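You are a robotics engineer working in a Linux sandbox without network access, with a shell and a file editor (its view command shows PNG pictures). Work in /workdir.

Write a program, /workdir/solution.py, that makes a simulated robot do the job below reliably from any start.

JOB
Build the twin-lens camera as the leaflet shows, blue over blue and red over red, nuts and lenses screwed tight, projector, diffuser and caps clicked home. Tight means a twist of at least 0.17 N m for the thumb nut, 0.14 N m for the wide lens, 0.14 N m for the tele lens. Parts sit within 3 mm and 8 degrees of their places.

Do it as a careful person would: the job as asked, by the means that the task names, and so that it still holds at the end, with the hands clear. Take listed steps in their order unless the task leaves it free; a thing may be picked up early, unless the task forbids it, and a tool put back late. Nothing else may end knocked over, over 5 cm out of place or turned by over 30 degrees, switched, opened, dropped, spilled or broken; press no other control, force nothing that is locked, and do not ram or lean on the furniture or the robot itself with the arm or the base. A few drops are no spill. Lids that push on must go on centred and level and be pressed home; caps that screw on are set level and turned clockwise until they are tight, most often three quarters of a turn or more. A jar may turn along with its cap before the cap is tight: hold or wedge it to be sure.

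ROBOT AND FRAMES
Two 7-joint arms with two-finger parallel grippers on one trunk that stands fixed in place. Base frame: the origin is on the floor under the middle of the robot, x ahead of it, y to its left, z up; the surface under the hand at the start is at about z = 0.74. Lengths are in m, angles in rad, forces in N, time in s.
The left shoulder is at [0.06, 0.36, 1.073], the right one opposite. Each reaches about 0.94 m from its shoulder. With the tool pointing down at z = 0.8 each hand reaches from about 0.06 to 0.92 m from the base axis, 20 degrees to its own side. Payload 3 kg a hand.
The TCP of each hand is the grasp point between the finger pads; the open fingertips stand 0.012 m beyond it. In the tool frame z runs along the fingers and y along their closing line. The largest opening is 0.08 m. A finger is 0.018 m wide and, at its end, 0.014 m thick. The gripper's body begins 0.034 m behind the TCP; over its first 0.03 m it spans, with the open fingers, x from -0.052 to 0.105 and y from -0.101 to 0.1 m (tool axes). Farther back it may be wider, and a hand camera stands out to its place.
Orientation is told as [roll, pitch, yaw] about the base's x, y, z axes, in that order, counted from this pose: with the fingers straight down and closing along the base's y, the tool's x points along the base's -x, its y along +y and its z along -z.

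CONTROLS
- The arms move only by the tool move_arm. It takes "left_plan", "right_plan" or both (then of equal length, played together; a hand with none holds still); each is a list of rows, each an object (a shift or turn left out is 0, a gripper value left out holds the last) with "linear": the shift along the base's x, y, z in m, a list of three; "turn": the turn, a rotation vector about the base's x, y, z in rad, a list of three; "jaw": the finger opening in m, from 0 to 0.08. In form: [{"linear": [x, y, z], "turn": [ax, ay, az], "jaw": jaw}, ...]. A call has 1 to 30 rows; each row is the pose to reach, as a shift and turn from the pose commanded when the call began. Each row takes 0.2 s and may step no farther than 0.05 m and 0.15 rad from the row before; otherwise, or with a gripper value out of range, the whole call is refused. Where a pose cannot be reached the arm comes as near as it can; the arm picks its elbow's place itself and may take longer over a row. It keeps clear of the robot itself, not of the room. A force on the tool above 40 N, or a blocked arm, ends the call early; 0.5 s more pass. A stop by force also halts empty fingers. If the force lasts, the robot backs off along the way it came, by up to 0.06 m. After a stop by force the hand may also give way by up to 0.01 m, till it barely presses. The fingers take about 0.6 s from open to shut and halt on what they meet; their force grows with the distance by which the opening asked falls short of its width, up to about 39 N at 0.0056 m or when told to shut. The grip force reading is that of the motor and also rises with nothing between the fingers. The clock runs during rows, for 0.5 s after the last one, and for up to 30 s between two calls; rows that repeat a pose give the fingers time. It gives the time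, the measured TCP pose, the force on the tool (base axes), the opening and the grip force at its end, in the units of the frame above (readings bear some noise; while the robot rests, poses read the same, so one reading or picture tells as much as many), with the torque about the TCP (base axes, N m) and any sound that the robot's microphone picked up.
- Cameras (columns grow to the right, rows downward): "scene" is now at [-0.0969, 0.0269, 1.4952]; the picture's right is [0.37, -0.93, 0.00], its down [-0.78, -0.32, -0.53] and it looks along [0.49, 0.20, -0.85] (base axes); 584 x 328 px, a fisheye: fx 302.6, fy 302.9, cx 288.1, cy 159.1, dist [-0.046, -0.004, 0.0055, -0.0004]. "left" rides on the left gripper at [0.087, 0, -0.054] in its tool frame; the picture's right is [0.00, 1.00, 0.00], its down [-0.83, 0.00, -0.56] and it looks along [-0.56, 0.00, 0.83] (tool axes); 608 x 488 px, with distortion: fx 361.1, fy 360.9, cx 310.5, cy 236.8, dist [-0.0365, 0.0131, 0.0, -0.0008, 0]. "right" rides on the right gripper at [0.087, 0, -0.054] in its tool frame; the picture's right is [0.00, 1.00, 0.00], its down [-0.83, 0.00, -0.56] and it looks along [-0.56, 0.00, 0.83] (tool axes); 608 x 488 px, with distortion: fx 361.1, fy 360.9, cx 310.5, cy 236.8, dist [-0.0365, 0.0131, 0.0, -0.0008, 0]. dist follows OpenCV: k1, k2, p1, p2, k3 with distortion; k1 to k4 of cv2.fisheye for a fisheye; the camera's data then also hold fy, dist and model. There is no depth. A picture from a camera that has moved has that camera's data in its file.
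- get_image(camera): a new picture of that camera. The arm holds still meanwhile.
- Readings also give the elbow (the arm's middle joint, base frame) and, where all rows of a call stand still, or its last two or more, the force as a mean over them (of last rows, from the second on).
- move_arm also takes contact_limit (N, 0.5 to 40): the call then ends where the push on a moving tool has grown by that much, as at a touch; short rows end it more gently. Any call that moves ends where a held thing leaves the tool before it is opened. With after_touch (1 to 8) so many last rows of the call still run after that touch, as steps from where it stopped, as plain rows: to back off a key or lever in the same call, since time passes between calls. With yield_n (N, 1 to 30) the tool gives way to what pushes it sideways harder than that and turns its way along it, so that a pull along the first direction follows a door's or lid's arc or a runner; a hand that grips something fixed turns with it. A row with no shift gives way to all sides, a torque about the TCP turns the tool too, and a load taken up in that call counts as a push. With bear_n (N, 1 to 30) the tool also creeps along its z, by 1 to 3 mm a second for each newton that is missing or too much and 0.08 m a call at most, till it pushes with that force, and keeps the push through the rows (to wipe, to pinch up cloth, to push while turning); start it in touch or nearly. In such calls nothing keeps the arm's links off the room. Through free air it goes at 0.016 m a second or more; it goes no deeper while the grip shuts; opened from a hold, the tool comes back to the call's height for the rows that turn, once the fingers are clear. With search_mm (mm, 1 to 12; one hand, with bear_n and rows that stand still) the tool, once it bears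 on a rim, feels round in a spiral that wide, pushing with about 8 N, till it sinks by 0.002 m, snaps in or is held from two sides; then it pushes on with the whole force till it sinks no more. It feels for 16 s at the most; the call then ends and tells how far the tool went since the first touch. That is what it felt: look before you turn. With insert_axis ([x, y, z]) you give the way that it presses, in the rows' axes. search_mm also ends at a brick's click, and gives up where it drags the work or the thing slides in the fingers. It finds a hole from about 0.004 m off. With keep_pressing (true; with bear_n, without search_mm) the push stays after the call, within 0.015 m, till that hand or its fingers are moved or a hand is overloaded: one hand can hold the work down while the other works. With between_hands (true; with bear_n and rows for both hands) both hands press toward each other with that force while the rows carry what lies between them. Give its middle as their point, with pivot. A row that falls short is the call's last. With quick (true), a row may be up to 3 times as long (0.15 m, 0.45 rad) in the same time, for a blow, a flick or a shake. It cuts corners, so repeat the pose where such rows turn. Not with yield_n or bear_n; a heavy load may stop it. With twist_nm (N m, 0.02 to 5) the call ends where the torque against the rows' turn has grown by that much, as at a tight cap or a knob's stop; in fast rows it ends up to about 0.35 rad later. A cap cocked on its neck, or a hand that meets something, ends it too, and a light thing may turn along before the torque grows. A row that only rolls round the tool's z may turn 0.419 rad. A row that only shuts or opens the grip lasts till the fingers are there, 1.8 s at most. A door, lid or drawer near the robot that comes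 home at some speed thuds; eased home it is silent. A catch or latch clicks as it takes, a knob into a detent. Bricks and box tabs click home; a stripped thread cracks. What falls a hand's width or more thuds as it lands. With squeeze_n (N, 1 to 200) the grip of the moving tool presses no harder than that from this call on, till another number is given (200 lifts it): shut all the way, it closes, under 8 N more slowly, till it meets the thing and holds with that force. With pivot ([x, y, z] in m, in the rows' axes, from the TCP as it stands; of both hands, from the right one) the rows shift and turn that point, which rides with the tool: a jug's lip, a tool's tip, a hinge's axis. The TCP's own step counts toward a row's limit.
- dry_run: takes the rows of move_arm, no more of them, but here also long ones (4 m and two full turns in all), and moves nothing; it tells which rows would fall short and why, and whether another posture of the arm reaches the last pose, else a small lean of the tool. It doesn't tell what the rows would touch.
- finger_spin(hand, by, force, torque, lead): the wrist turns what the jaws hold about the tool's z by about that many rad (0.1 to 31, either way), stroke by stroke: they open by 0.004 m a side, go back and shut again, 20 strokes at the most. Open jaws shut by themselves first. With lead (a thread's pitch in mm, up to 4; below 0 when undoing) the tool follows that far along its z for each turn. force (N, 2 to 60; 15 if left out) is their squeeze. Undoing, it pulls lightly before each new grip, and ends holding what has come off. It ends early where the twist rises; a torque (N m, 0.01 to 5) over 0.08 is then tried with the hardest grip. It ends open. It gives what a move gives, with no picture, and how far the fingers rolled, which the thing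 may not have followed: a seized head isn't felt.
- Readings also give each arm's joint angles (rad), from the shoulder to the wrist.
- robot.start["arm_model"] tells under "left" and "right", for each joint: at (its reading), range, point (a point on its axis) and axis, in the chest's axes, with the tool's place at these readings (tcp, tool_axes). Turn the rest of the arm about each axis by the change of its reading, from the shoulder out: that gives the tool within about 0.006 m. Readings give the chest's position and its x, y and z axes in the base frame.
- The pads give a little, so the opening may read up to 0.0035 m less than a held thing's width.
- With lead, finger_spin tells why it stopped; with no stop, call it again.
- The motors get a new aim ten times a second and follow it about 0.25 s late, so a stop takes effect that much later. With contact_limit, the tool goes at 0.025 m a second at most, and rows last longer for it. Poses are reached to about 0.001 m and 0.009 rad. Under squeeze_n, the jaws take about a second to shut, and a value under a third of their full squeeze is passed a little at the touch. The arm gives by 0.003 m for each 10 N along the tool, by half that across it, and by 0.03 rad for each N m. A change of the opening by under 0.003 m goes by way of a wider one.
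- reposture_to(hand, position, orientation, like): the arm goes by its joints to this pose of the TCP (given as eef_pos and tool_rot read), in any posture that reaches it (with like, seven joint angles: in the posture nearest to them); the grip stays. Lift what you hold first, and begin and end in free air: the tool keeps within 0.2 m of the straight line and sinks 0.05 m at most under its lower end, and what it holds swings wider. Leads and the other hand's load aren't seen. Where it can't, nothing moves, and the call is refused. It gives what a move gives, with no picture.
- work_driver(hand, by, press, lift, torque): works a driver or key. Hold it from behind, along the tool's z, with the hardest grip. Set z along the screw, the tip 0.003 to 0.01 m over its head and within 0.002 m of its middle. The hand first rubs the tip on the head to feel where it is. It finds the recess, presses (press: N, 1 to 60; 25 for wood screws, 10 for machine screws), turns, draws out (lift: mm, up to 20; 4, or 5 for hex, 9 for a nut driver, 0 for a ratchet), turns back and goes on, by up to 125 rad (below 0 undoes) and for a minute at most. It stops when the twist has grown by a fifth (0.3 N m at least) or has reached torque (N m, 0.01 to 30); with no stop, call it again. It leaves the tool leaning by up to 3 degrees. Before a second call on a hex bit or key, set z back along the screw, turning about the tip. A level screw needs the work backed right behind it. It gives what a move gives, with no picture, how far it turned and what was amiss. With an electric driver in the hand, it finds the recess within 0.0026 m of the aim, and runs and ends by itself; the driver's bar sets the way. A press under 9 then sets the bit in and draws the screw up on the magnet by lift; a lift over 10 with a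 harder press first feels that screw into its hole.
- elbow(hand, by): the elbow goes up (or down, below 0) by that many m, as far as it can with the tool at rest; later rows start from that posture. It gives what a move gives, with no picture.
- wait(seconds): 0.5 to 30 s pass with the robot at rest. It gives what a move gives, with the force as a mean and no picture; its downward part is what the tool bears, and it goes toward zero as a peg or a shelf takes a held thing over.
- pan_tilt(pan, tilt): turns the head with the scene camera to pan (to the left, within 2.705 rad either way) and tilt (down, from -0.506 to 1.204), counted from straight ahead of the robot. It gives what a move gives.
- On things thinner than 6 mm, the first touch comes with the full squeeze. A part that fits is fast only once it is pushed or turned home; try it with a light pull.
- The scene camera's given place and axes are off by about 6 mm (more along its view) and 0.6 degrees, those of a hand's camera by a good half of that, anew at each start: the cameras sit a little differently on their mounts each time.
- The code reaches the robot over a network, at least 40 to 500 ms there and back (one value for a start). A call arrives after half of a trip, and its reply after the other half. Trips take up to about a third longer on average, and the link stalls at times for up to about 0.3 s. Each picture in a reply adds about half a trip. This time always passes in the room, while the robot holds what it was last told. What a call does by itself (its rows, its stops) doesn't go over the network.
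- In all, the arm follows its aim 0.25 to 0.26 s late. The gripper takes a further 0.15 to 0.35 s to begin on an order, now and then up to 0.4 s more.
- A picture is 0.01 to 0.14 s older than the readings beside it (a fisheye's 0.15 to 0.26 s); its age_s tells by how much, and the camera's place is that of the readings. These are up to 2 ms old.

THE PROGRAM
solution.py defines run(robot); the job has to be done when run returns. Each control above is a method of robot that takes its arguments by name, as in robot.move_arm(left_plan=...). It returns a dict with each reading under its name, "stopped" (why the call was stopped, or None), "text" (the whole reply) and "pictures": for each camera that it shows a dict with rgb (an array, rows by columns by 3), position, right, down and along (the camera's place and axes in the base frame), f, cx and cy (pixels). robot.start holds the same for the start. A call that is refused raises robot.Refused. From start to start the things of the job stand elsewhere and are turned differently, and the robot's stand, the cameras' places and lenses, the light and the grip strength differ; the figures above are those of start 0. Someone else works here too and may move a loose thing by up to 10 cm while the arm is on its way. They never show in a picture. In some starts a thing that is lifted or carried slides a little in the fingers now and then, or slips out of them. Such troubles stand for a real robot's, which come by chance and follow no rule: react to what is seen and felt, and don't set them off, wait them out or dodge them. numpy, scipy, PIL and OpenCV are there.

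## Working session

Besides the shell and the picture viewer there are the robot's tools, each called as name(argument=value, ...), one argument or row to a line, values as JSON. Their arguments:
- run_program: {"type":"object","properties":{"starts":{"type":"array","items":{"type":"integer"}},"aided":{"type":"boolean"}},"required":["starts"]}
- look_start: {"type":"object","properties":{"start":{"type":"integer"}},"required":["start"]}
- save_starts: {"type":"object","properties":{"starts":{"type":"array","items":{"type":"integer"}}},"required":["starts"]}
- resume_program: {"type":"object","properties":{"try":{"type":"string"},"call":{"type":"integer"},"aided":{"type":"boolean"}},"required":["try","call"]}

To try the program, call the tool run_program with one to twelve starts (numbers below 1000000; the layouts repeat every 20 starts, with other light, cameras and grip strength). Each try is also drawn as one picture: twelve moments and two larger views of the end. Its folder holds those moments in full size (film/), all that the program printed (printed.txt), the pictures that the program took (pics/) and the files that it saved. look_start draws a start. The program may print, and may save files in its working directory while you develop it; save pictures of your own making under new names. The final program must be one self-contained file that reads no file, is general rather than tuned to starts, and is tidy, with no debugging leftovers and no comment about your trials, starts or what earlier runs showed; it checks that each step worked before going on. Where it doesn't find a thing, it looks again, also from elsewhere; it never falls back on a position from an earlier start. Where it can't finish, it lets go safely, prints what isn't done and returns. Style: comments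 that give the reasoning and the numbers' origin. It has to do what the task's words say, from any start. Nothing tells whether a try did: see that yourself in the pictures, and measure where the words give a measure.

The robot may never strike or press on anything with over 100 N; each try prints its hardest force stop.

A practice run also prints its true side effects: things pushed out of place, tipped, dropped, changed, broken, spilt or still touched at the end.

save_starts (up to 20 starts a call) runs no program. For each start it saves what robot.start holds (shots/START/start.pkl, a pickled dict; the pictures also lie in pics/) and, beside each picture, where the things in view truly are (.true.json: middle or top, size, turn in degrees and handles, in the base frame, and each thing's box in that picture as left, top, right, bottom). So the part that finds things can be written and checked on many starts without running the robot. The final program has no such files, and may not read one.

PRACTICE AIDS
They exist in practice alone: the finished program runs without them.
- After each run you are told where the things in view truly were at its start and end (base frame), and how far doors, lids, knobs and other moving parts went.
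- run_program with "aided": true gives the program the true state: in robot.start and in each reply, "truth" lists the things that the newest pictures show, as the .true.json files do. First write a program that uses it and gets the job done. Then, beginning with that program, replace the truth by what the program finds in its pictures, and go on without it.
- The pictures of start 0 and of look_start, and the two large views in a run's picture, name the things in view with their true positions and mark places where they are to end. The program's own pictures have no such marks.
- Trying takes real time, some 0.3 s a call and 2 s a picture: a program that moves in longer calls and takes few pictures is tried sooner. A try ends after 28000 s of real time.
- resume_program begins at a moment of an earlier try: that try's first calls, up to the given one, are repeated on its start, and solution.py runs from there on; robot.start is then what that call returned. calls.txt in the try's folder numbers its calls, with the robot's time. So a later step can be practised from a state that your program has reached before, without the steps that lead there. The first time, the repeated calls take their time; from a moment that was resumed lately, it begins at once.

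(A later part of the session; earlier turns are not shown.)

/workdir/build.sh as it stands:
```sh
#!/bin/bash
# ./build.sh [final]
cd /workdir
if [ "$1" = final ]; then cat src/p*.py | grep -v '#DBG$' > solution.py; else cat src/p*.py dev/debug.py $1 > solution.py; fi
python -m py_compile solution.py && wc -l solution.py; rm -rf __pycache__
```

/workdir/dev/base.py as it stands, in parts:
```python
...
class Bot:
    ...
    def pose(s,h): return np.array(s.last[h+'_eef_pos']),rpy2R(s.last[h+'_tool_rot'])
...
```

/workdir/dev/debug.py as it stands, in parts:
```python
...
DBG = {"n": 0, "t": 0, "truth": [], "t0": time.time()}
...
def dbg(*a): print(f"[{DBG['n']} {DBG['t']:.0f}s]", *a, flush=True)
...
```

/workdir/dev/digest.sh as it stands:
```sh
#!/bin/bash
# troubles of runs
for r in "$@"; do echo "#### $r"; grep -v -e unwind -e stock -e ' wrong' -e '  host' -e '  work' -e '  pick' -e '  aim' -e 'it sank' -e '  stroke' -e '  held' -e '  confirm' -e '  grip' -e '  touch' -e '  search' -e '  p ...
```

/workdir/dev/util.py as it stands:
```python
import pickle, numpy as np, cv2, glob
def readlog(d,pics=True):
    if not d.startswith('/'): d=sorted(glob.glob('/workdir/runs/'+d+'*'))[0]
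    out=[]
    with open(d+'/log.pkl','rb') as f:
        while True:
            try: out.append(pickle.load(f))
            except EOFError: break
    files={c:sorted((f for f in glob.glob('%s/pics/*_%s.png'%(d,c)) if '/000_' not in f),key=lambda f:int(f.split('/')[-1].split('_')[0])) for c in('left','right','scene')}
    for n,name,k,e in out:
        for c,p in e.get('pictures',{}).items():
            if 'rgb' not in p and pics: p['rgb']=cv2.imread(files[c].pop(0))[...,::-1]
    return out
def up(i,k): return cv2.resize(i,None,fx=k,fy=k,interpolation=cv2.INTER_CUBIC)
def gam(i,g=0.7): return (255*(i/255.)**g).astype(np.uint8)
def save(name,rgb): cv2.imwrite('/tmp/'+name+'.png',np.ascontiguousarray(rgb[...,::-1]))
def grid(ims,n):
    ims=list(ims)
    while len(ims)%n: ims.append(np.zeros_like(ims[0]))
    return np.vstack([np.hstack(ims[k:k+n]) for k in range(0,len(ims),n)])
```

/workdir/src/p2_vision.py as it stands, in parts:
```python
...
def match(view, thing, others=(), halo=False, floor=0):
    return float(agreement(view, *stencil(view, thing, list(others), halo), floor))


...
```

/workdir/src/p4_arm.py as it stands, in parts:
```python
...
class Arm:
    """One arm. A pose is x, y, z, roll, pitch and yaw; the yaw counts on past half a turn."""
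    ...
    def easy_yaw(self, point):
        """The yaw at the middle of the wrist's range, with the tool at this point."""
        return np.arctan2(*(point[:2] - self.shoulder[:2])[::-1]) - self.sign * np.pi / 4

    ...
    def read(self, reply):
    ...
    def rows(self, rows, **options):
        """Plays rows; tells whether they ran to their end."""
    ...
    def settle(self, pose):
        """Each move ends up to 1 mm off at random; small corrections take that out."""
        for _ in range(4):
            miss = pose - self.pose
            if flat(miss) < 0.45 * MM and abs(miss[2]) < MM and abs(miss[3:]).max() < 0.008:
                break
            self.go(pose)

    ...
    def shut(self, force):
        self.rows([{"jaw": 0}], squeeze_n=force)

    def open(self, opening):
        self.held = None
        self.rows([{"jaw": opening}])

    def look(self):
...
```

```bash
cd /workdir; for r in runs/033_*; do echo "### $r"; N=200 dev/digest.sh $r | grep -v -e calibrate -e 'STOP injected' -e 'shift right .* 0 \[' -e INJECTED -e '####' | cut -c1-150 | head -32; done
```

```text
### runs/033_start144
spacer: the spacer left the fingers
[330 470s] seek spacer [580. 334.] 0.91 [579.9 337.8 748.2] 90 T[-0.9  0.2 -0.2]tilt90
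[330 470s]   shift left spacer 90 [ 0.  28.6  8.9] 30.020000000000003 [-28.1   0.3   0. ]
[365 534s] seek spacer [428. 566.] 0.73 [430.3 566.3 746.8] 90 T[-1.3 -0.3  1.2]tilt90
[365 534s]   shift left spacer 90 [  0.    5.7 -46.6] 30.020000000000003 [47.6  0.4  0. ]
[399 597s] seek spacer [436. 562.] 0.67 [436.9 561.1 747. ] 86 T[-0.9 -0.1  1. ]tilt90
[399 597s]   shift left spacer 86 [   0.   -22.9 -147.1] 15.4 [59.6 15.9  1. ]
[430 660s] seek spacer [436. 562.] 0.72 [436.9 561.8 754.4] 0 T[0.1 0.2 0.6]
nut: the nut left the fingers
[581 885s] seek nut [540. 318.] 1.0 [538.8 318.5 801. ] 0 T[ 0.2 -0.5 -0. ]
[581 885s]   shift left nut 0 [   0.   -0. -105.] 23.6 [0. 0. 1.]
nut: the nut left the fingers
[747 1149s] seek nut [452.  18.] 0.79 [451.7  18.9 752.5] 88 T[-0.7 -0.9 -0.5]tilt90
[747 1149s]   shift left nut 88 [  0.   -5.7 -78. ] 23.6 [-7.4  0.9  0. ]
[781 1214s] seek nut [ 432. -178.] 0.81 [ 433.1 -180.5  752.7] 93 T[-1.1  0.5 -0.7]tilt90
[781 1214s]   shift left nut 93 [   0.   -22.9 -100.2] 23.6 [48.7 51.4  1. ]
[818 1286s] seek nut [ 432. -178.] 0.93 [ 431.3 -177.3  748. ] 0 T[-0.3  0.3 -1. ]
wide: the wide left the fingers
[1031 1618s] seek wide [ 536. -106.] 0.96 [ 536.7 -105.9  761. ] 0 T[-0.7 -0.1 -1. ]
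The camera is built.
[1257 1981s] real time 1750 cpu 170
### runs/033_start146
[245 400s]   shift left baffle 0 [  0.   25.8 -15. ] 33.0 [25.8  0.   1. ]
baffle: the baffle left the fingers
[279 457s] seek baffle [384. 270.] 0.99 [390.2 277.9 751.6] 0 T[-0.2  0.1 -0.6]
baffle: the baffle left the fingers
[309 514s] seek baffle [428. 234.] 0.94 [434.5 235.7 751.4] 0 T[-0.5  0.3 -0.4]
[326 548s]   STOP stopped in row 9 (left hand): the held thing left the tool; the commanded pose is now the measured one [508.7 161.7 821.3   0.1   0.
baffle: the baffle left the fingers
[338 571s] seek baffle [444. 222.] 0.91 [451.8 220.5 751.6] 0 T[ 0.2  0.5 -0.6]
[375 643s] seek projector [400. 178.] 0.93 [401.3 176.5 753.9] 0 T[-0.3  0.5 -0.9]
spacer: the spacer left the fingers
[469 814s] seek spacer [516. -82.] 0.79 [519.2 -77.5 754.9] 0 T[-0.2  0.5  0.1]
spacer: the spacer left the fingers
[502 879s] seek spacer [528. -90.] 0.83 [527.6 -89.3 748.2] 88 T[ 0.4 -0.7 -0.2]tilt90
[502 879s]   shift left spacer 88 [  0.   -0.  -52.2] 15.4 [-2.3  0.4  0. ]
[531 943s] seek spacer [ 464. -114.] 0.64 [ 467.2 -115.6  750.4] 95 T[-3.2  1.6 -2.4]tilt90
[531 943s] seek spacer [ 404. -210.] 0.64 [ 467.2 -115.6  750.4] 95 T[-3.2  1.6 -2.4]tilt90
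[531 943s]   shift left spacer 95 [  0.  -22.9 -97.2] 15.4 [60.2 48.3  1. ]
[548 992s] seek spacer [ 464. -118.] 0.6 [ 467.1 -114.5  748.4] 83 T[-3.1  0.5 -0.4]tilt90
[548 992s] seek spacer [ 404. -210.] 0.6 [ 467.1 -114.5  748.4] 83 T[-3.1  0.5 -0.4]tilt90
[548 992s] seek spacer [464. -94.] 0.65 [ 466.6 -114.7  747.2] 95 T[-2.6  0.7  0.8]tilt90
[548 992s]   shift left spacer 95 [  0.   -0.  -87.9] 15.4 [4.6 0.3 0. ]
[579 1062s] seek spacer [ 464. -114.] 0.61 [ 465.2 -116.   747.3] 83 T[-2.2  0.   0.7]tilt90
[579 1062s] seek spacer [ 404. -210.] 0.61 [ 465.2 -116.   747.3] 83 T[-2.2  0.   0.7]tilt90
[579 1062s]   shift right spacer 83 [ 0.  -5.7 92. ] 15.4 [60.7 65.9  1. ]
[609 1128s] seek spacer [ 464. -102.] 0.71 [ 464.5 -101.6  755.2] 0 T[ 0.5 -0.4 -0.2]
[1048 1886s]   STOP stopped in row 18 (left hand): the held thing left the tool; the commanded pose is now the measured one [533.4 -57.8 878.4   0.   
tele: the tele left the fingers
[1064 1919s] seek tele [ 508. -146.] 0.89 [ 507.8 -145.1  755.7] 91 T[0.2 1.1 0.3]tilt90
[1064 1919s]   shift left tele 91 [  0.   -0.  -95.5] 31.0 [-1.1  0.1  0. ]
[1078 1963s]   STOP stopped in row 11 (left hand): the held thing left the tool; the commanded pose is now the measured one [455.8 -80.1 786.9  -0.1  
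tele: the tele left the fingers
[1092 1992s] seek tele [ 480. -102.] 0.82 [476.3 -97.3 755.8] 91 T[-0.3  0.3  0.2]tilt90
### runs/033_start154
board: the board left the fingers
[167 251s] seek board [448. 174.] 0.75 [449.6 172.2 769.1] 0 T[ 0.4 -0.2 -0.1]yaw0
baffle: the baffle left the fingers
[295 433s] seek baffle [568. 190.] 0.69 [547.7 186.4 775.3] 0 T[ 0.3 -0.4 -0.3]
projector: the projector left the fingers
[396 580s] seek projector [496. 154.] 0.96 [492.3 150.2 772.2] 0 T[ 0.7 -0.2 -1.2]
nut: the nut left the fingers
[559 809s] seek nut [604.  90.] 0.94 [604.4  90.4 747.5] 0 T[ 0.6 -0.4 -0.5]
[1163 1538s]   STOP stopped in row 16 (left hand): the held thing left the tool; the commanded pose is now the measured one [554.  120.3 899.4  -0.2  
tele: the tele left the fingers
[1176 1561s] seek tele [568.  54.] 0.9 [569.4  57.7 755.4] 91 T[0.6 0.3 0.6]tilt90
[1176 1561s]   shift right tele 91 [ 0.  -0.  64.2] 31.0 [1.1 0.3 0. ]
[1207 1628s] seek tele [596.  18.] 0.83 [595.4  17.4 755.7] 91 T[0.6 0.6 0.3]tilt90
[1207 1628s]   shift right tele 91 [  0.  -28.6  80. ] 31.0 [62.5  1.8  1. ]
The camera is built, but the nut took a twist of only 0.18 N m.
[1392 1928s] real time 1912 cpu 188
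### runs/033_start155
[129 201s]   shift left board 0 [  0.   25.8 -21.7] 26.6 [25.8  0.   1. ]
board: the board left the fingers
[188 287s] seek board [500. 146.] 0.63 [502.8 144.9 776.5] 32 T[ 0.2  0.1 -0.5]tilt31yaw-1
[188 287s] seek board [540. 154.] 0.63 [502.8 144.9 776.5] 32 T[ 0.2  0.1 -0.5]tilt31yaw-1
[188 287s]   shift left board 32 [  0.    5.7 -91.7] 26.6 [-25.8   0.1   1. ]
board: there is no room to seat the board
baffle: the baffle left the fingers
[373 554s] seek baffle [456. 206.] 0.82 [462.3 208.3 751.2] 0 T[-0.3 -0.3 -0.2]
[373 554s]   shift left baffle 0 [ 0.  -8.6  0. ] 33.0 [-8.6  0.   1. ]
baffle: the baffle is not in its place
[477 726s]   shift left baffle 0 [ 0.  25.8  7.5] 33.0 [25.8  0.   1. ]
[493 756s] seek baffle [384. 514.] 0.97 [390.5 510.8 751.5] 0 T[-0.5  0.2 -0.5]
baffle: the baffle left the fingers
[523 810s] seek baffle [376. 150.] 1.05 [378.4 149.6 757.1] 89 T[ 0.6 -0.6 -0.1]tilt90
[523 810s]   shift right baffle 89 [  0.  -22.9  -6.2] 33.0 [51.6 30.8  1. ]
[561 886s] seek baffle [340.  78.] 0.97 [350.5  79.5 751.7] 0 T[-0.5 -0.5 -0.7]tilt180
The camera is built, but the nut took a twist of only 0.19 N m.
[1563 2207s] real time 2186 cpu 181
### runs/033_start156
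nut: the nut left the fingers
[467 649s] seek nut [ 528. -106.] 1.0 [ 526.4 -103.6  747.6] 180 T[-0.4 -0.4 -0.6]tilt180
[467 649s]   shift right nut 180 [  0.  -22.9 105. ] 23.6 [51.6 50.5  0. ]
[496 716s] seek nut [432. 150.] 0.96 [431.8 151.4 746.8] 0 T[ 0.2 -0.4  0.2]
nut: the nut left the fingers
[607 896s] seek nut [ 608. -210.] 0.94 [ 606.4 -210.1  746.9] 4 T[-0.4  0.1  0.1]
red cap: the red cap left the fingers
[1017 1522s] seek red cap [608.  10.] 0.93 [615.8   8.  799.2] 0 T[0.2 0.  0.8]
red cap: there is no room to take the red cap
[1031 1561s] seek red cap [612.  10.] 0.95 [615.6   7.9 799.4] 0 T[0.4 0.1 0.6]
red cap: there is no room to take the red cap
[1045 1601s] seek red cap [612.  10.] 0.92 [615.8   7.9 799. ] 3 T[0.2 0.1 1. ]
red cap: there is no room to take the red cap
[1059 1641s] seek red cap [612.  10.] 0.95 [615.7   7.8 799.3] 0 T[0.3 0.2 0.7]
red cap: there is no room to take the red cap
[1073 1681s] seek red cap [612.  10.] 0.94 [615.7   8.  799.4] 0 T[0.3 0.  0.6]
red cap: there is no room to take the red cap
Stopped: there is no room to take the red cap. Not done: red cap.
[1087 1721s] seek red cap [612.  10.] 0.97 [615.7   7.8 799.3] 0 T[0.3 0.2 0.7]
[1088 1735s] real time 1555 cpu 217
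### runs/033_start157
projector: the projector left the fingers
[307 449s] seek projector [428. 154.] 0.9 [428.7 154.2 751.3] 89 T[ 0.3 -0.2 -0.3]tilt90
[307 449s]   shift right projector 89 [  0.   11.5 195.7] 27.02 [-28.1   1.    0. ]
[338 517s] seek projector [316. -26.] 0.88 [315.9 -25.4 751.8] 90 T[ 0.1  0.4 -0.8]tilt90
[338 517s]   shift right projector 90 [  0.  -17.2 144.7] 21.4 [56.7 60.4  1. ]
[369 584s] seek projector [ 380. -170.] 0.91 [ 380.7 -171.8  754.2] 0 T[ 0.3 -0.2 -1.2]
spacer: the spacer left the fingers
[432 688s] seek spacer [508. 334.] 0.79 [508.6 333.8 755. ] 0 T[0.4 0.2 0. ]
blue cap: the blue cap left the fingers
[1080 1673s] seek blue cap [328. 298.] 0.98 [330.  296.5 744.8] 0 T[0.  0.5 1.2]
[1080 1673s]   shift left blue cap 0 [  0.   25.8 -15. ] 45.6 [25.8  0.   1. ]
blue cap: the blue cap left the fingers
[1134 1774s] seek blue cap [444. 238.] 1.0 [443.6 239.2 745.2] 0 T[ 0.4 -0.2  0.8]
[1134 1774s]   shift left blue cap 0 [ 0.  -8.6 -7.5] 45.6 [-8.6  0.   1. ]
The camera is built.
[1217 1906s] real time 1667 cpu 154
### runs/033_start158
blue cap: the blue cap left the fingers
[880 1294s] seek blue cap [344.  62.] 0.95 [343.7  63.1 745.7] 3 T[ 0.3 -0.1  0.3]
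[900 1328s]   STOP stopped in row 12 (left hand): the held thing left the tool; the commanded pose is now the measured one [383.4 100.  893.9  -0.1  -
[900 1328s]   HEARD heard: thud
blue cap: the blue cap left the fingers
[912 1348s] seek blue cap [344.  62.] 0.97 [343.4  62.4 744.7] 0 T[ 0.6 -0.4  1.3]
blue cap: the blue cap left the fingers
[940 1404s] seek blue cap [548. 266.] 0.4 [540.6 257.1 836.8] 0 T[ 0.4 -0.1 -1.8]tilt27
[940 1404s] seek blue cap [512. 278.] 0.4 [540.6 257.1 836.8] 0 T[ 0.4 -0.1 -1.8]tilt27
[940 1404s] seek blue cap [580. 242.] 0.4 [540.6 257.1 836.8] 0 T[ 0.4 -0.1 -1.8]tilt27
[940 1404s] seek blue cap [476. 274.] 0.4 [540.6 257.1 836.8] 0 T[ 0.4 -0.1 -1.8]tilt27
[999 1517s] seek blue cap [548. 266.] 0.46 [540.9 256.5 835.4] 0 T[ 0.1  0.5 -0.4]tilt27
[999 1517s] seek blue cap [512. 274.] 0.46 [540.9 256.5 835.4] 0 T[ 0.1  0.5 -0.4]tilt27
[999 1517s] seek blue cap [576. 234.] 0.46 [540.9 256.5 835.4] 0 T[ 0.1  0.5 -0.4]tilt27
[999 1517s] seek blue cap [476. 274.] 0.46 [540.9 256.5 835.4] 0 T[ 0.1  0.5 -0.4]tilt27
[1009 1567s] seek blue cap [548. 266.] 0.42 [540.6 256.5 835.7] 0 T[ 0.4  0.5 -0.7]tilt27
[1009 1567s] seek blue cap [508. 278.] 0.44 [506.5 258.2 782.2] 83 T[34.5 -1.2 52.8]tilt27
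[1009 1567s] seek blue cap [584. 242.] 0.44 [506.5 258.2 782.2] 83 T[34.5 -1.2 52.8]tilt27
[1009 1567s] seek blue cap [608. 214.] 0.44 [506.5 258.2 782.2] 83 T[34.5 -1.2 52.8]tilt27
[1067 1675s] seek blue cap [548. 266.] 0.39 [540.8 256.5 835.1] 0 T[ 0.2  0.5 -0.1]tilt27
[1067 1675s] seek blue cap [512. 270.] 0.39 [540.8 256.5 835.1] 0 T[ 0.2  0.5 -0.1]tilt27
[1067 1675s] seek blue cap [572. 238.] 0.39 [540.8 256.5 835.1] 0 T[ 0.2  0.5 -0.1]tilt27
[1067 1675s] seek blue cap [476. 266.] 0.39 [540.8 256.5 835.1] 0 T[ 0.2  0.5 -0.1]tilt27
[1077 1724s] seek blue cap [548. 266.] 0.46 [540.3 256.6 835.9] 0 T[ 0.7  0.4 -0.9]tilt27
[1077 1724s] seek blue cap [516. 286.] 0.46 [540.3 256.6 835.9] 0 T[ 0.7  0.4 -0.9]tilt27
[1077 1724s] seek blue cap [580. 250.] 0.46 [540.3 256.6 835.9] 0 T[ 0.7  0.4 -0.9]tilt27
[1077 1724s] seek blue cap [480. 290.] 0.46 [540.3 256.6 835.9] 0 T[ 0.7  0.4 -0.9]tilt27
[1087 1774s] seek blue cap [548. 266.] 0.36 [540.6 256.7 835.2] 0 T[ 0.4  0.3 -0.2]tilt27
[1087 1774s] seek blue cap [516. 282.] 0.36 [540.6 256.7 835.2] 0 T[ 0.4  0.3 -0.2]tilt27
[1087 1774s] seek blue cap [588. 242.] 0.36 [540.6 256.7 835.2] 0 T[ 0.4  0.3 -0.2]tilt27
[1087 1774s] seek blue cap [612. 310.] 0.36 [540.6 256.7 835.2] 0 T[ 0.4  0.3 -0.2]tilt27
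[1087 1774s] seek blue cap [480. 274.] 0.36 [540.6 256.7 835.2] 0 T[ 0.4  0.3 -0.2]tilt27
### runs/033_start159
[113 188s] seek board [524. 130.] 0.83 [520.6 131.8 747. ] 1 T[0.4 0.2 0. ]yaw-0
[113 188s]   shift left board 0 [0.  0.  7.4] 26.6 [0. 0. 1.]
[294 433s]   STOP stopped in row 9 (left hand): the held thing left the tool; the commanded pose is now the measured one [550.9 496.6 803.2   0.6   0.
baffle: the baffle left the fingers
[307 456s] seek baffle [536. 582.] 0.98 [538.1 577.3 751.6] 0 T[-0.1 -0.3 -0.6]
projector: the projector left the fingers
[367 546s] seek projector [648. 146.] 0.84 [645.7 142.4 753.1] 0 T[-0.7 -0.4 -0.1]
[443 657s]   STOP stopped in row 19 (left hand): the held thing left the tool; the commanded pose is now the measured one [571.1 161.5 849.7  -0.1  -0
spacer: the spacer left the fingers
[455 678s] seek spacer [584.  70.] 0.77 [585.4  79.1 754.6] 0 T[-0.4 -0.1  0.4]
[559 842s]   STOP stopped in row 12 (left hand): the held thing left the tool; the commanded pose is now the measured one [699.7  57.1 818.4  -0.3   0
nut: the nut left the fingers
[572 865s] seek nut [680.  -2.] 0.92 [679.    1.6 747.1] 0 T[ 0.   0.4 -0.1]
nut: the nut left the fingers
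[604 920s] seek nut [804.  26.] 0.92 [802.5  28.3 747.7] 180 T[-0.5 -0.3 -0.7]tilt180
[604 920s]   shift right nut 180 [  0.  -22.9  15. ] 23.6 [51.6 50.5  0. ]
nut: the right arm fell short of its aim
[619 962s] seek nut [804.  26.] 0.97 [802.4  28.1 747.5] 177 T[-0.4 -0.1 -0.5]tilt180
[619 962s]   shift left nut 177 [  0.  -17.2 -15.2] 23.6 [52.1 62.3  0. ]
[655 1034s] seek nut [648. -66.] 0.87 [647.2 -67.2 752.6] 89 T[-0.2  0.2 -0.6]tilt90
[655 1034s]   shift left nut 89 [   0.   -22.9 -133.5] 23.6 [48.7 42.1  1. ]
[690 1099s] seek nut [632. -74.] 0.96 [633.5 -75.8 748.2] 0 T[-0.5 -0.2 -1.2]
tele: the tele left the fingers
[1136 1711s] seek tele [632.  42.] 0.91 [629.8  42.2 771.1] 0 T[ 0.2 -0.2 -1.1]
blue cap: the blue cap left the fingers
[1240 1881s] seek blue cap [ 488. -174.] 1.01 [ 487.3 -174.8  746.6] 0 T[-0.3 -0.2 -0.6]
The camera is built.
[1298 1974s] real time 1912 cpu 215
```

```bash
cd /workdir; grep -n -e tighten -e 'stroke.*False' runs/033_start154/printed.txt runs/033_start155/printed.txt | cut -c1-250; for r in runs/03[23]_*; do echo -n "$r "; grep tighten $r/printed.txt | awk '{printf "%s ", $5}'; echo; done
```

```text
runs/033_start154/printed.txt:229:[654 976s]   stroke 38.3 False -0.01 [-0.8  0.3 71.3]
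runs/033_start154/printed.txt:230:[692 1008s]   tighten 0.01 0.18 [0.08, 0.12, 0.02, 0.04, -0.02, 0.0, 0.09, 0.19, 0.18, 0.17, 0.07, 0.13, 0.09, 0.05, 0.08, 0.05, 0.01, -0.08, 0.03, 0.16, 0.13, 0.06, 0.08, 0.11, 0.1, 0.08, 0.03, 0.02] 
runs/033_start154/printed.txt:231:[692 1008s]   stroke 39.7 False 0.03 [ 0.  -0.  72.1]
runs/033_start154/printed.txt:232:[727 1040s]   tighten 0.0 0.18 [0.17, 0.13, 0.09, 0.03, 0.06, 0.02, 0.0, -0.05, 0.03, 0.1, 0.13, 0.15, 0.05, 0.07, 0.1, 0.02, 0.09, 0.03, -0.09, 0.03, 0.17, 0.18, 0.19, 0.09, 0.16, 0.12, 0.05, 0.02] 
runs/033_start154/printed.txt:233:[727 1040s]   stroke 41.1 False 0.02 [ 0.1 -0.5 72.6]
runs/033_start154/printed.txt:234:[761 1068s]   tighten -0.017 0.177 [0.24, 0.16, 0.13, 0.13, 0.09, 0.09, 0.07, 0.04, 0.03, -0.02, 0.17, 0.21, 0.16, 0.09, 0.13, 0.1, 0.11, -0.0, 0.02, -0.0, 0.08, 0.21, 0.17, 0.14, 0.13, 0.17, 0.06, 0.08] 
runs/033_start154/printed.txt:235:[761 1068s]   stroke 42.5 False 0.06 [ 0.4 -0.5 72.5]
runs/033_start154/printed.txt:236:[799 1100s]   tighten -0.01 0.16 [0.14, 0.2, 0.12, 0.1, 0.11, 0.13, 0.06, 0.05, 0.05, -0.02, 0.06, 0.13, 0.19, 0.16, 0.09, 0.12, 0.05, 0.03, 0.03, 0.03, -0.05, 0.12, 0.21, 0.1, 0.11, 0.17, 0.03, 0.09] 
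runs/033_start154/printed.txt:237:[799 1100s]   stroke 43.8 False 0.08 [-0.4 -0.2 71.6]
runs/033_start154/printed.txt:238:[835 1130s]   tighten 0.02 0.153 [0.06, 0.13, 0.14, 0.13, 0.07, 0.02, 0.08, 0.05, 0.04, 0.0, -0.01, 0.08, 0.15, 0.15, 0.16, 0.13, 0.09, 0.06, 0.06, -0.02, -0.05, -0.01, 0.12, 0.17, 0.11, 0.09, 0.11, 0.02] 
runs/033_start154/printed.txt:239:[835 1130s]   stroke 45.2 False 0.04 [-0.3 -0.1 71.9]
runs/033_start154/printed.txt:263:[904 1254s]   stroke 37.6 False 0.07 [-0.6 -0.  73.2]
runs/033_start154/printed.txt:264:[939 1283s]   tighten 0.003 0.193 [0.12, 0.02, 0.05, 0.04, -0.0, 0.04, 0.13, 0.14, 0.2, 0.07, 0.11, 0.12, 0.08, 0.11, 0.06, 0.01, -0.03, -0.04, 0.09, 0.23, 0.21, 0.15, 0.12, 0.05, 0.1, 0.04, 0.04, -0.04] 
runs/033_start154/printed.txt:265:[939 1283s]   stroke 39.0 False -0.04 [-0.8 -0.  71.2]
runs/033_start154/printed.txt:266:[975 1314s]   tighten 0.003 0.157 [0.16, 0.17, 0.11, 0.13, 0.05, 0.03, -0.01, 0.02, 0.04, 0.18, 0.21, 0.09, 0.14, 0.16, 0.06, 0.1, 0.01, -0.02, -0.03, 0.06, 0.14, 0.14, 0.18, 0.04, 0.05, 0.07, 0.02, -0.02] 
runs/033_start154/printed.txt:267:[975 1314s]   stroke 40.4 False -0.02 [-0.4 -0.2 72.5]
runs/033_start154/printed.txt:268:[1009 1342s]   tighten -0.007 0.18 [0.15, 0.19, 0.18, 0.1, 0.09, 0.05, 0.03, 0.02, -0.04, 0.05, 0.2, 0.18, 0.17, 0.09, 0.15, 0.09, 0.06, 0.05, 0.04, -0.04, 0.1, 0.15, 0.15, 0.1, 0.13, 0.12, 0.1, 0.09] 
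runs/033_start154/printed.txt:269:[1009 1342s]   stroke 41.8 False 0.08 [-0.1 -0.2 72.3]
runs/033_start154/printed.txt:270:[1045 1372s]   tighten -0.017 0.22 [0.25, 0.25, 0.17, 0.17, 0.07, 0.13, 0.09, 0.04, 0.06, 0.02, 0.16, 0.16, 0.15, 0.17, 0.13, 0.09, 0.11, 0.02, 0.03, -0.04, 0.05, 0.13, 0.21, 0.13, 0.19, 0.11, 0.13, 0.1] 
runs/033_start154/printed.txt:271:[1045 1372s]   stroke 43.2 False 0.08 [-0.5 -0.  72.1]
runs/033_start154/printed.txt:302:[1130 1496s]   stroke 25.0 False -0.08 [ 0.4 -1.3 87. ]
runs/033_start154/printed.txt:303:[1144 1511s]   tighten -0.02 0.22 [0.19, 0.14, 0.23, 0.22, 0.21] 
runs/033_start154/printed.txt:304:[1144 1511s]   stroke 25.2 False 0.19 [ 0.2  0.  86.4]
runs/033_start154/printed.txt:347:[1282 1771s]   stroke 25.0 False -0.08 [ -1.2   0.6 104.3]
runs/033_start154/printed.txt:348:[1292 1782s]   tighten 0.013 0.243 [0.26, 0.17, 0.31] 
runs/033_start154/printed.txt:349:[1292 1782s]   stroke 25.1 False 0.32 [ -0.5   0.1 103.6]
runs/033_start155/printed.txt:287:[822 1286s]   stroke 38.4 False 0.04 [-0.9  0.3 71. ]
runs/033_start155/printed.txt:288:[860 1320s]   tighten 0.017 0.187 [0.09, 0.11, 0.11, 0.07, 0.1, 0.02, 0.07, 0.04, -0.01, -0.03, 0.06, 0.17, 0.17, 0.18, 0.12, 0.1, 0.05, 0.03, 0.04, -0.02, -0.01, -0.06, 0.08, 0.17, 0.17, 0.21, 0.11, 0.02] 
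runs/033_start155/printed.txt:289:[860 1320s]   stroke 39.8 False 0.04 [ 1.6  0.1 71.1]
runs/033_start155/printed.txt:290:[898 1353s]   tighten -0.003 0.197 [0.01, 0.0, 0.16, 0.15, 0.12, 0.11, 0.12, 0.12, 0.05, 0.05, 0.0, -0.01, 0.13, 0.13, 0.22, 0.19, 0.08, 0.1, 0.07, 0.07, 0.0, -0.01, -0.01, 0.16, 0.22, 0.2, 0.13, 0.12] 
runs/033_start155/printed.txt:291:[898 1353s]   stroke 41.2 False 0.12 [ 0.4  0.2 71.3]
runs/033_start155/printed.txt:292:[935 1386s]   tighten 0.013 0.153 [0.01, -0.04, 0.11, 0.1, 0.18, 0.16, 0.09, 0.11, 0.1, 0.06, 0.03, -0.04, 0.01, 0.03, 0.17, 0.15, 0.12, 0.1, 0.13, 0.07, 0.06, 0.07, -0.02, -0.0, 0.13, 0.22, 0.12, 0.08] 
runs/033_start155/printed.txt:293:[935 1386s]   stroke 42.6 False 0.09 [-0.7 -0.1 72.5]
runs/033_start155/printed.txt:294:[971 1420s]   tighten 0.007 0.167 [0.02, -0.02, -0.01, 0.12, 0.13, 0.16, 0.19, 0.09, 0.08, 0.07, 0.04, 0.0, -0.06, 0.07, 0.08, 0.14, 0.15, 0.05, 0.15, 0.06, 0.0, -0.01, 0.04, -0.04, 0.1, 0.16, 0.2, 0.13] 
runs/033_start155/printed.txt:295:[971 1420s]   stroke 43.9 False 0.14 [ 0.1  0.3 72.8]
runs/033_start155/printed.txt:296:[1009 1454s]   tighten 0.003 0.17 [0.01, -0.01, 0.04, 0.01, 0.14, 0.2, 0.18, 0.14, 0.13, 0.15, 0.11, 0.04, 0.05, -0.03, 0.12, 0.21, 0.16, 0.13, 0.09, 0.13, 0.07, 0.05, 0.08, -0.05, -0.02, 0.09, 0.16, 0.19] 
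runs/033_start155/printed.txt:297:[1009 1454s]   stroke 45.3 False 0.19 [-0.3  0.1 71.6]
runs/033_start155/printed.txt:317:[1088 1585s]   stroke 37.7 False 0.08 [ 0.2 -0.2 72.4]
runs/033_start155/printed.txt:318:[1123 1618s]   tighten -0.013 0.17 [0.06, 0.08, 0.04, 0.02, 0.05, 0.12, 0.13, 0.18, 0.07, 0.17, 0.17, 0.15, 0.18, 0.11, 0.09, 0.11, 0.06, 0.01, -0.03, 0.07, 0.13, 0.13, 0.2, 0.17, 0.06, 0.16, 0.09, 0.03] 
runs/033_start155/printed.txt:319:[1123 1618s]   stroke 39.1 False 0.02 [ 0.2 -0.5 72.4]
runs/033_start155/printed.txt:320:[1159 1652s]   tighten -0.023 0.187 [0.22, 0.18, 0.14, 0.15, 0.14, 0.09, 0.1, 0.08, -0.02, 0.03, 0.07, 0.22, 0.15, 0.18, 0.21, 0.06, 0.11, 0.14, 0.05, 0.03, 0.04, 0.12, 0.16, 0.16, 0.22, 0.12, 0.16, 0.11] 
runs/033_start155/printed.txt:321:[1159 1652s]   stroke 40.5 False 0.09 [ 0.1 -0.4 72.6]
runs/033_start155/printed.txt:322:[1197 1687s]   tighten 0.007 0.15 [0.12, 0.19, 0.13, 0.11, 0.14, 0.11, 0.07, 0.01, 0.06, -0.03, -0.09, 0.13, 0.11, 0.14, 0.14, 0.14, 0.08, 0.1, 0.02, 0.01, -0.08, 0.07, 0.14, 0.13, 0.17, 0.14, 0.09, 0.1] 
runs/033_start155/printed.txt:323:[1197 1687s]   stroke 41.9 False 0.11 [-0.5 -0.4 71.7]
runs/033_start155/printed.txt:324:[1231 1719s]   tighten -0.007 0.18 [-0.03, 0.06, 0.17, 0.14, 0.19, 0.15, 0.2, 0.09, 0.02, -0.01, -0.04, 0.04, 0.14, 0.17, 0.22, 0.16, 0.15, 0.12, 0.12, 0.07, -0.04, -0.03, 0.04, 0.14, 0.2, 0.12, 0.09, 0.19] 
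runs/033_start155/printed.txt:325:[1231 1719s]   stroke 43.3 False 0.18 [-0.3 -0.6 71.5]
runs/033_start155/printed.txt:326:[1266 1752s]   tighten 0.013 0.177 [-0.03, 0.08, 0.11, 0.22, 0.17, 0.13, 0.13, 0.09, 0.04, 0.06, 0.05, -0.06, 0.06, 0.14, 0.25, 0.15, 0.07, 0.02, 0.06, 0.02, 0.04, -0.02, 0.06, 0.11, 0.17, 0.14, 0.1, 0.14] 
runs/033_start155/printed.txt:327:[1266 1752s]   stroke 44.7 False 0.15 [-0.1 -0.9 72.6]
runs/033_start155/printed.txt:364:[1374 1915s]   stroke 25.0 False 0.02 [ 0.3  0.2 86.5]
runs/033_start155/printed.txt:365:[1386 1929s]   tighten 0.003 0.31 [0.19, 0.25, 0.2, 0.49] 
runs/033_start155/printed.txt:366:[1386 1929s]   stroke 25.1 False 0.49 [-0.3  0.2 86. ]
runs/033_start155/printed.txt:383:[1439 2021s]   stroke 25.0 False -0.02 [ -0.3   0.9 103.5]
runs/033_start155/printed.txt:384:[1450 2033s]   tighten -0.007 0.233 [0.25, 0.2, 0.26] 
runs/033_start155/printed.txt:385:[1450 2033s]   stroke 25.2 False 0.25 [ -0.9  -0.6 102.7]
runs/032_start121 0.297 0.27 0.217 0.283 
runs/032_start122 0.263 0.257 0.28 0.34 
runs/032_start125 0.203 0.207 0.207 0.187 0.227 0.247 0.223 0.23 
runs/032_start143 0.27 0.237 0.217 0.227 0.277 0.217 
runs/032_start150 0.247 0.237 0.223 0.21 0.227 0.217 0.217 
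runs/032_start151 0.273 0.29 0.217 0.303 
runs/032_start152 0.25 0.24 0.23 0.257 0.22 0.227 
runs/032_start153 0.187 0.197 0.227 0.247 0.227 0.233 0.22 
runs/033_start144 0.263 0.263 0.217 0.243 
runs/033_start146 0.293 0.267 0.243 0.22 
runs/033_start154 0.18 0.18 0.177 0.16 0.153 0.193 0.157 0.18 0.22 0.22 0.243 
runs/033_start155 0.187 0.197 0.153 0.167 0.17 0.17 0.187 0.15 0.18 0.177 0.31 0.233 
runs/033_start156 0.26 0.283 0.227 0.27 
runs/033_start157 0.287 0.28 0.247 0.34 
runs/033_start158 0.23 0.257 0.267 0.213 0.24 
runs/033_start159 0.263 0.237 0.203 0.23 0.32 0.21 
```

```bash
cd /workdir/dev; cat > /tmp/t.py <<'E'
from util import *
import re,sys,glob
for run in sys.argv[1:]:
    L=readlog(run,pics=False); P=open('/workdir/runs/%s/printed.txt'%run).read().splitlines()
    marks=[(int(re.match(r'\[(\d+)',l).group(1)),l) for l in P if l.startswith('[')]
    step=None; last=None
    for i,(n,l) in enumerate(marks):
        if '==' in l: step=l.split('==')[1]
        if 'tighten' in l and 'nut' in step:
            lo=[m for m,x in marks[:i] if 'stroke' in x][-1]
            out=[]
            for m,nm,k,e in L:
                if lo<=m<=n and 'left_eef_pos' in e:
                    p=np.array(e['left_eef_pos']); T=[t for t in e['truth'] if t['name']=='thumb nut']; B=[t for t in e['truth'] if t['name'] in('front plate',)]
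                    if not T or not B: continue
                    t=min(T,key=lambda t:np.linalg.norm(p-t['centre']))
                    out.append('%d/%.0f'%((t['yaw']-B[0]['yaw'])%360,e['left_moment'][2]*100)); g=e['left_grasp_force']
            print(run[-3:],step,'g%.0f'%g,' '.join(out))
E
./py /tmp/t.py 033_start154 033_start157 033_start146 032_start121 032_start151
```

```text
154  nut -98 g21 165/-1 165/-1 165/0 165/1 165/-1 165/1 165/1 165/0 165/2 165/1 165/0 165/9 165/13 165/3 165/5 165/-1 165/1 165/10 163/20 161/19 159/18 159/8 158/14 158/10 158/6 158/9 158/6 158/2 158/-7 158/4 158/17 157/14 157/7 157/9 157/12 157/11 156/9 156/4 156/3
154  nut -98 g21 156/3 156/1 156/2 156/0 156/0 156/0 156/0 156/6 156/17 156/13 156/9 156/3 156/6 156/2 156/0 156/-5 156/3 156/10 155/13 155/15 155/5 155/7 155/10 155/2 155/9 155/3 155/-9 155/3 155/17 155/18 154/19 154/9 154/16 154/12 154/5 154/2
154  nut -98 g21 154/2 154/-2 154/0 154/-2 154/-3 154/0 154/2 154/22 154/14 154/11 153/11 153/7 153/7 153/5 153/2 153/1 153/-4 153/15 153/19 153/14 153/7 153/11 153/8 153/9 153/-2 153/0 153/-2 153/6 153/19 152/15 152/12 152/11 152/15 152/4 152/6
154  nut -98 g21 152/6 152/-2 152/-4 152/2 152/-2 152/0 152/1 152/-1 152/0 152/-2 152/1 152/13 152/19 152/11 152/9 152/10 151/12 151/5 151/4 151/4 151/-3 152/5 151/12 151/18 151/15 151/8 151/11 151/4 151/2 151/2 151/2 151/-6 151/11 151/20 151/9 151/10 151/16 151/2 151/8
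154  nut -98 g20 151/8 151/2 151/-4 151/-3 151/1 151/1 151/2 151/3 151/-2 151/8 150/15 150/16 150/15 150/9 150/4 150/10 150/7 150/6 150/2 150/1 150/10 150/17 150/17 150/18 150/15 150/11 150/8 149/8 150/0 150/-3 150/1 149/14 149/19 149/13 149/11 149/13 149/4
154  nut 98 g21 273/7 273/0 273/-1 273/4 273/1 273/-1 273/1 273/-1 272/12 272/2 272/5 272/4 272/0 272/4 272/13 270/14 268/20 267/7 267/11 267/12 267/8 267/11 267/6 267/1 267/-3 267/-4 267/9 266/23 265/21 265/15 265/12 265/5 265/10 265/4 265/4 265/-4
154  nut 98 g21 265/-4 265/0 265/-2 265/-3 265/-1 265/-2 265/3 265/0 265/3 265/16 264/17 264/11 264/13 264/5 264/3 264/-1 264/2 264/4 264/18 264/21 264/9 264/14 264/16 264/6 263/10 263/1 263/-2 263/-3 263/6 263/14 263/14 263/18 263/4 263/5 263/7 263/2 263/-2
154  nut 98 g21 263/-2 263/1 263/5 263/-1 263/0 263/-1 263/0 263/14 262/18 262/17 262/9 262/8 262/4 262/2 262/1 262/-5 262/4 262/19 262/17 262/16 261/8 261/14 261/8 261/5 261/4 261/3 261/-5 261/9 261/14 261/14 261/9 261/12 261/11 261/9 261/8
154  nut 98 g20 261/8 261/1 261/2 261/0 261/-3 261/-1 261/-2 261/-2 261/-5 261/23 260/23 260/15 260/15 260/5 260/11 260/7 260/2 260/4 260/0 260/14 260/14 260/13 260/15 260/11 259/7 259/9 259/0 259/1 259/-6 259/3 259/11 259/19 259/11 259/17 259/9 259/11 259/8
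157  nut -98 g41 254/6 254/2 254/1 254/-2 254/0 254/-2 254/-1 254/-3 254/3 254/5 251/20 249/22 246/24 243/18 240/25 239/28 237/32
157  nut 98 g41 296/3 296/-1 296/-3 296/-1 296/2 296/-3 296/2 293/7 291/18 290/21 290/11 290/13 289/19 287/20 285/21 283/29 281/24 279/29
146  nut -98 g44 40/7 40/-1 40/-2 40/-1 40/1 40/1 40/0 40/0 40/-1 40/-1 40/3 40/2 39/11 37/10 35/22 33/19 30/18 28/15 25/11 23/27 21/27 19/32
146  nut 98 g43 0/3 0/1 0/0 0/-1 0/-1 0/-1 0/1 0/2 0/0 0/2 0/-1 358/9 355/21 353/12 350/15 348/19 345/27 343/38
121  nut -98 g35 214/5 214/3 214/0 214/-2 214/1 214/-1 214/-2 214/0 213/7 211/20 208/21 206/22 204/16 201/17 200/28 197/28 195/31
121  nut 98 g35 81/12 81/2 81/0 81/1 81/3 81/-1 81/0 78/13 75/0 73/18 70/20 68/14 67/27 64/25 62/32
151  nut -98 g38 19/6 19/-1 19/-2 19/0 19/2 19/0 19/0 19/-1 16/15 15/6 15/7 15/0 15/8 13/11 11/18 9/14 6/12 4/22 2/23 0/29 357/32
151  nut 98 g38 138/18 138/-1 138/-1 138/-1 138/2 138/1 138/0 138/-1 138/2 138/-4 138/5 138/7 137/15 135/15 132/18 130/18 128/18 125/23 123/32 121/33
```

```bash
cd /workdir; sed -n '650,660p' runs/033_start154/calls.txt | cut -c1-150; cat > dev/x_twist.py <<'E'


def _run(robot):
    arm = Arm(robot, "left"); x, y, z = arm.pose[:3]
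    def rel():
        T = [t for t in DBG["truth"] if t["name"] == "thumb nut"]; B = [t for t in DBG["truth"] if t["name"] == "front plate"]
        if not T or not B: return None
        t = min(T, key=lambda t: np.linalg.norm(arm.pose[:3] - t["centre"]))
        return (t["yaw"] - B[0]["yaw"]) % 360, B[0]["yaw"]
    def roll(by, step, **o):
        n = int(np.ceil(abs(by) / step)); return arm.rows([{"turn": [0, 0, by * (k + 1) / n]} for k in range(n)], **o)
    arm.look(); high = arm.easy_yaw(arm.pose) + 1
    dbg("start", rel(), arm.pose)
    for step, force in PLAN:
        arm.open(0.0316); roll(high - arm.pose[5], 0.4); arm.settle(np.r_[x, y, 0.74 + 0.072, 0, 0, high]); arm.shut(force)
        roll(-1.6, step); m = arm.twist
        arm.open(0.0316); arm.look()
        dbg(step, force, rel(), m, arm.heard)
PLAN = [(0.4, 16), (0.4, 16), (0.4, 200), (0.4, 200), (0.4, 200), (0.2, 200), (0.2, 200), (0.1, 200), (0.1, 200), (0.4, 200), (0.4, 200), (0.06, 200), (0.06, 200)]
E
./build.sh dev/x_twist.py
```

```text
650 968.6 s move_arm
651 972.1 s move_arm
652 972.9 s move_arm
653 974.2 s move_arm
654 975.8 s move_arm
655 977.0 s move_arm
656 978.4 s move_arm
657 979.1 s move_arm
658 979.9 s move_arm
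659 980.7 s move_arm
660 981.4 s move_arm
1981 solution.py
```

resume_program(
  try="033_start154",
  call=654,
  aided=true,
)

```text
start 154: the program crashed; ended at 976 s after 0 calls; force stops 0; side effects: tc nut0 is still touched; picture: runs/034_start154/film.png
truly, at the start (base frame, m): camera base middle [0.5, 0.179, 0.771], turned -172.0 degrees; sensor board middle [0.414, 0.597, 0.747], turned -153.0 degrees; filter cell middle [0.467, 0.272, 0.747], turned 166.0 degrees; light baffle middle [0.418, 0.342, 0.751], turned 150.0 degrees; spacer middle [0.7, 0.171, 0.755], turned 61.0 degrees; sensor board middle [0.702, 0.259, 0.747], turned -143.0 degrees; filter cell middle [0.559, 0.31, 0.747], turned 40.0 degrees; light baffle middle [0.611, 0.276, 0.751], turned 85.0 degrees; spacer middle [0.447, 0.022, 0.755], turned -22.0 degrees; front plate middle [0.566, 0.514, 0.759], turned -66.0 degrees; thumb nut middle [0.613, -0.004, 0.747], turned -35.0 degrees; thumb nut middle [0.554, -0.158, 0.747], turned -53.0 degrees; dot projector middle [0.405, -0.156, 0.753], turned 77.0 degrees; diffuser middle [0.402, -0.007, 0.749], turned 28.0 degrees; wide lens middle [0.536, -0.065, 0.76], turned 144.0 degrees; lens cap middle [0.667, -0.207, 0.746], turned 139.0 degrees
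truly, at the end (base frame, m): camera base middle [0.499, 0.179, 0.771], turned -172.0 degrees; filter cell middle [0.548, 0.186, 0.778], turned -175.0 degrees; light baffle middle [0.45, 0.172, 0.775], turned 73.0 degrees; spacer middle [0.596, 0.193, 0.773], turned 29.0 degrees; sensor board middle [0.548, 0.186, 0.769], turned -172.0 degrees; filter cell middle [0.451, 0.172, 0.778], turned 50.0 degrees; light baffle middle [0.547, 0.186, 0.775], turned 111.0 degrees; spacer middle [0.402, 0.165, 0.773], turned 66.0 degrees; front plate middle [0.499, 0.179, 0.793], turned -172.0 degrees; thumb nut middle [0.596, 0.193, 0.801], turned -7.0 degrees; thumb nut middle [0.554, -0.158, 0.747], turned -53.0 degrees; diffuser middle [0.402, -0.007, 0.749], turned 28.0 degrees; wide lens middle [0.536, -0.065, 0.76], turned 144.0 degrees; lens cap middle [0.667, -0.207, 0.746], turned 139.0 degrees; tele lens middle [0.638, 0.079, 0.77], turned -68.0 degrees; lens cap middle [0.412, -0.215, 0.746], turned 168.0 degrees
Traceback (most recent call last):
  File "solution.py", line 1960, in run
    try: _run(Log(robot))
         ~~~~^^^^^^^^^^^^
  File "solution.py", line 1966, in _run
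    arm = Arm(robot, "left"); x, y, z = arm.pose[:3]
  File "solution.py", line 981, in __init__
    picture = robot.start["pictures"][side]
              ~~~~~~~~~~~~~~~~~~~~~~~^^^^^^
KeyError: 'left'
```

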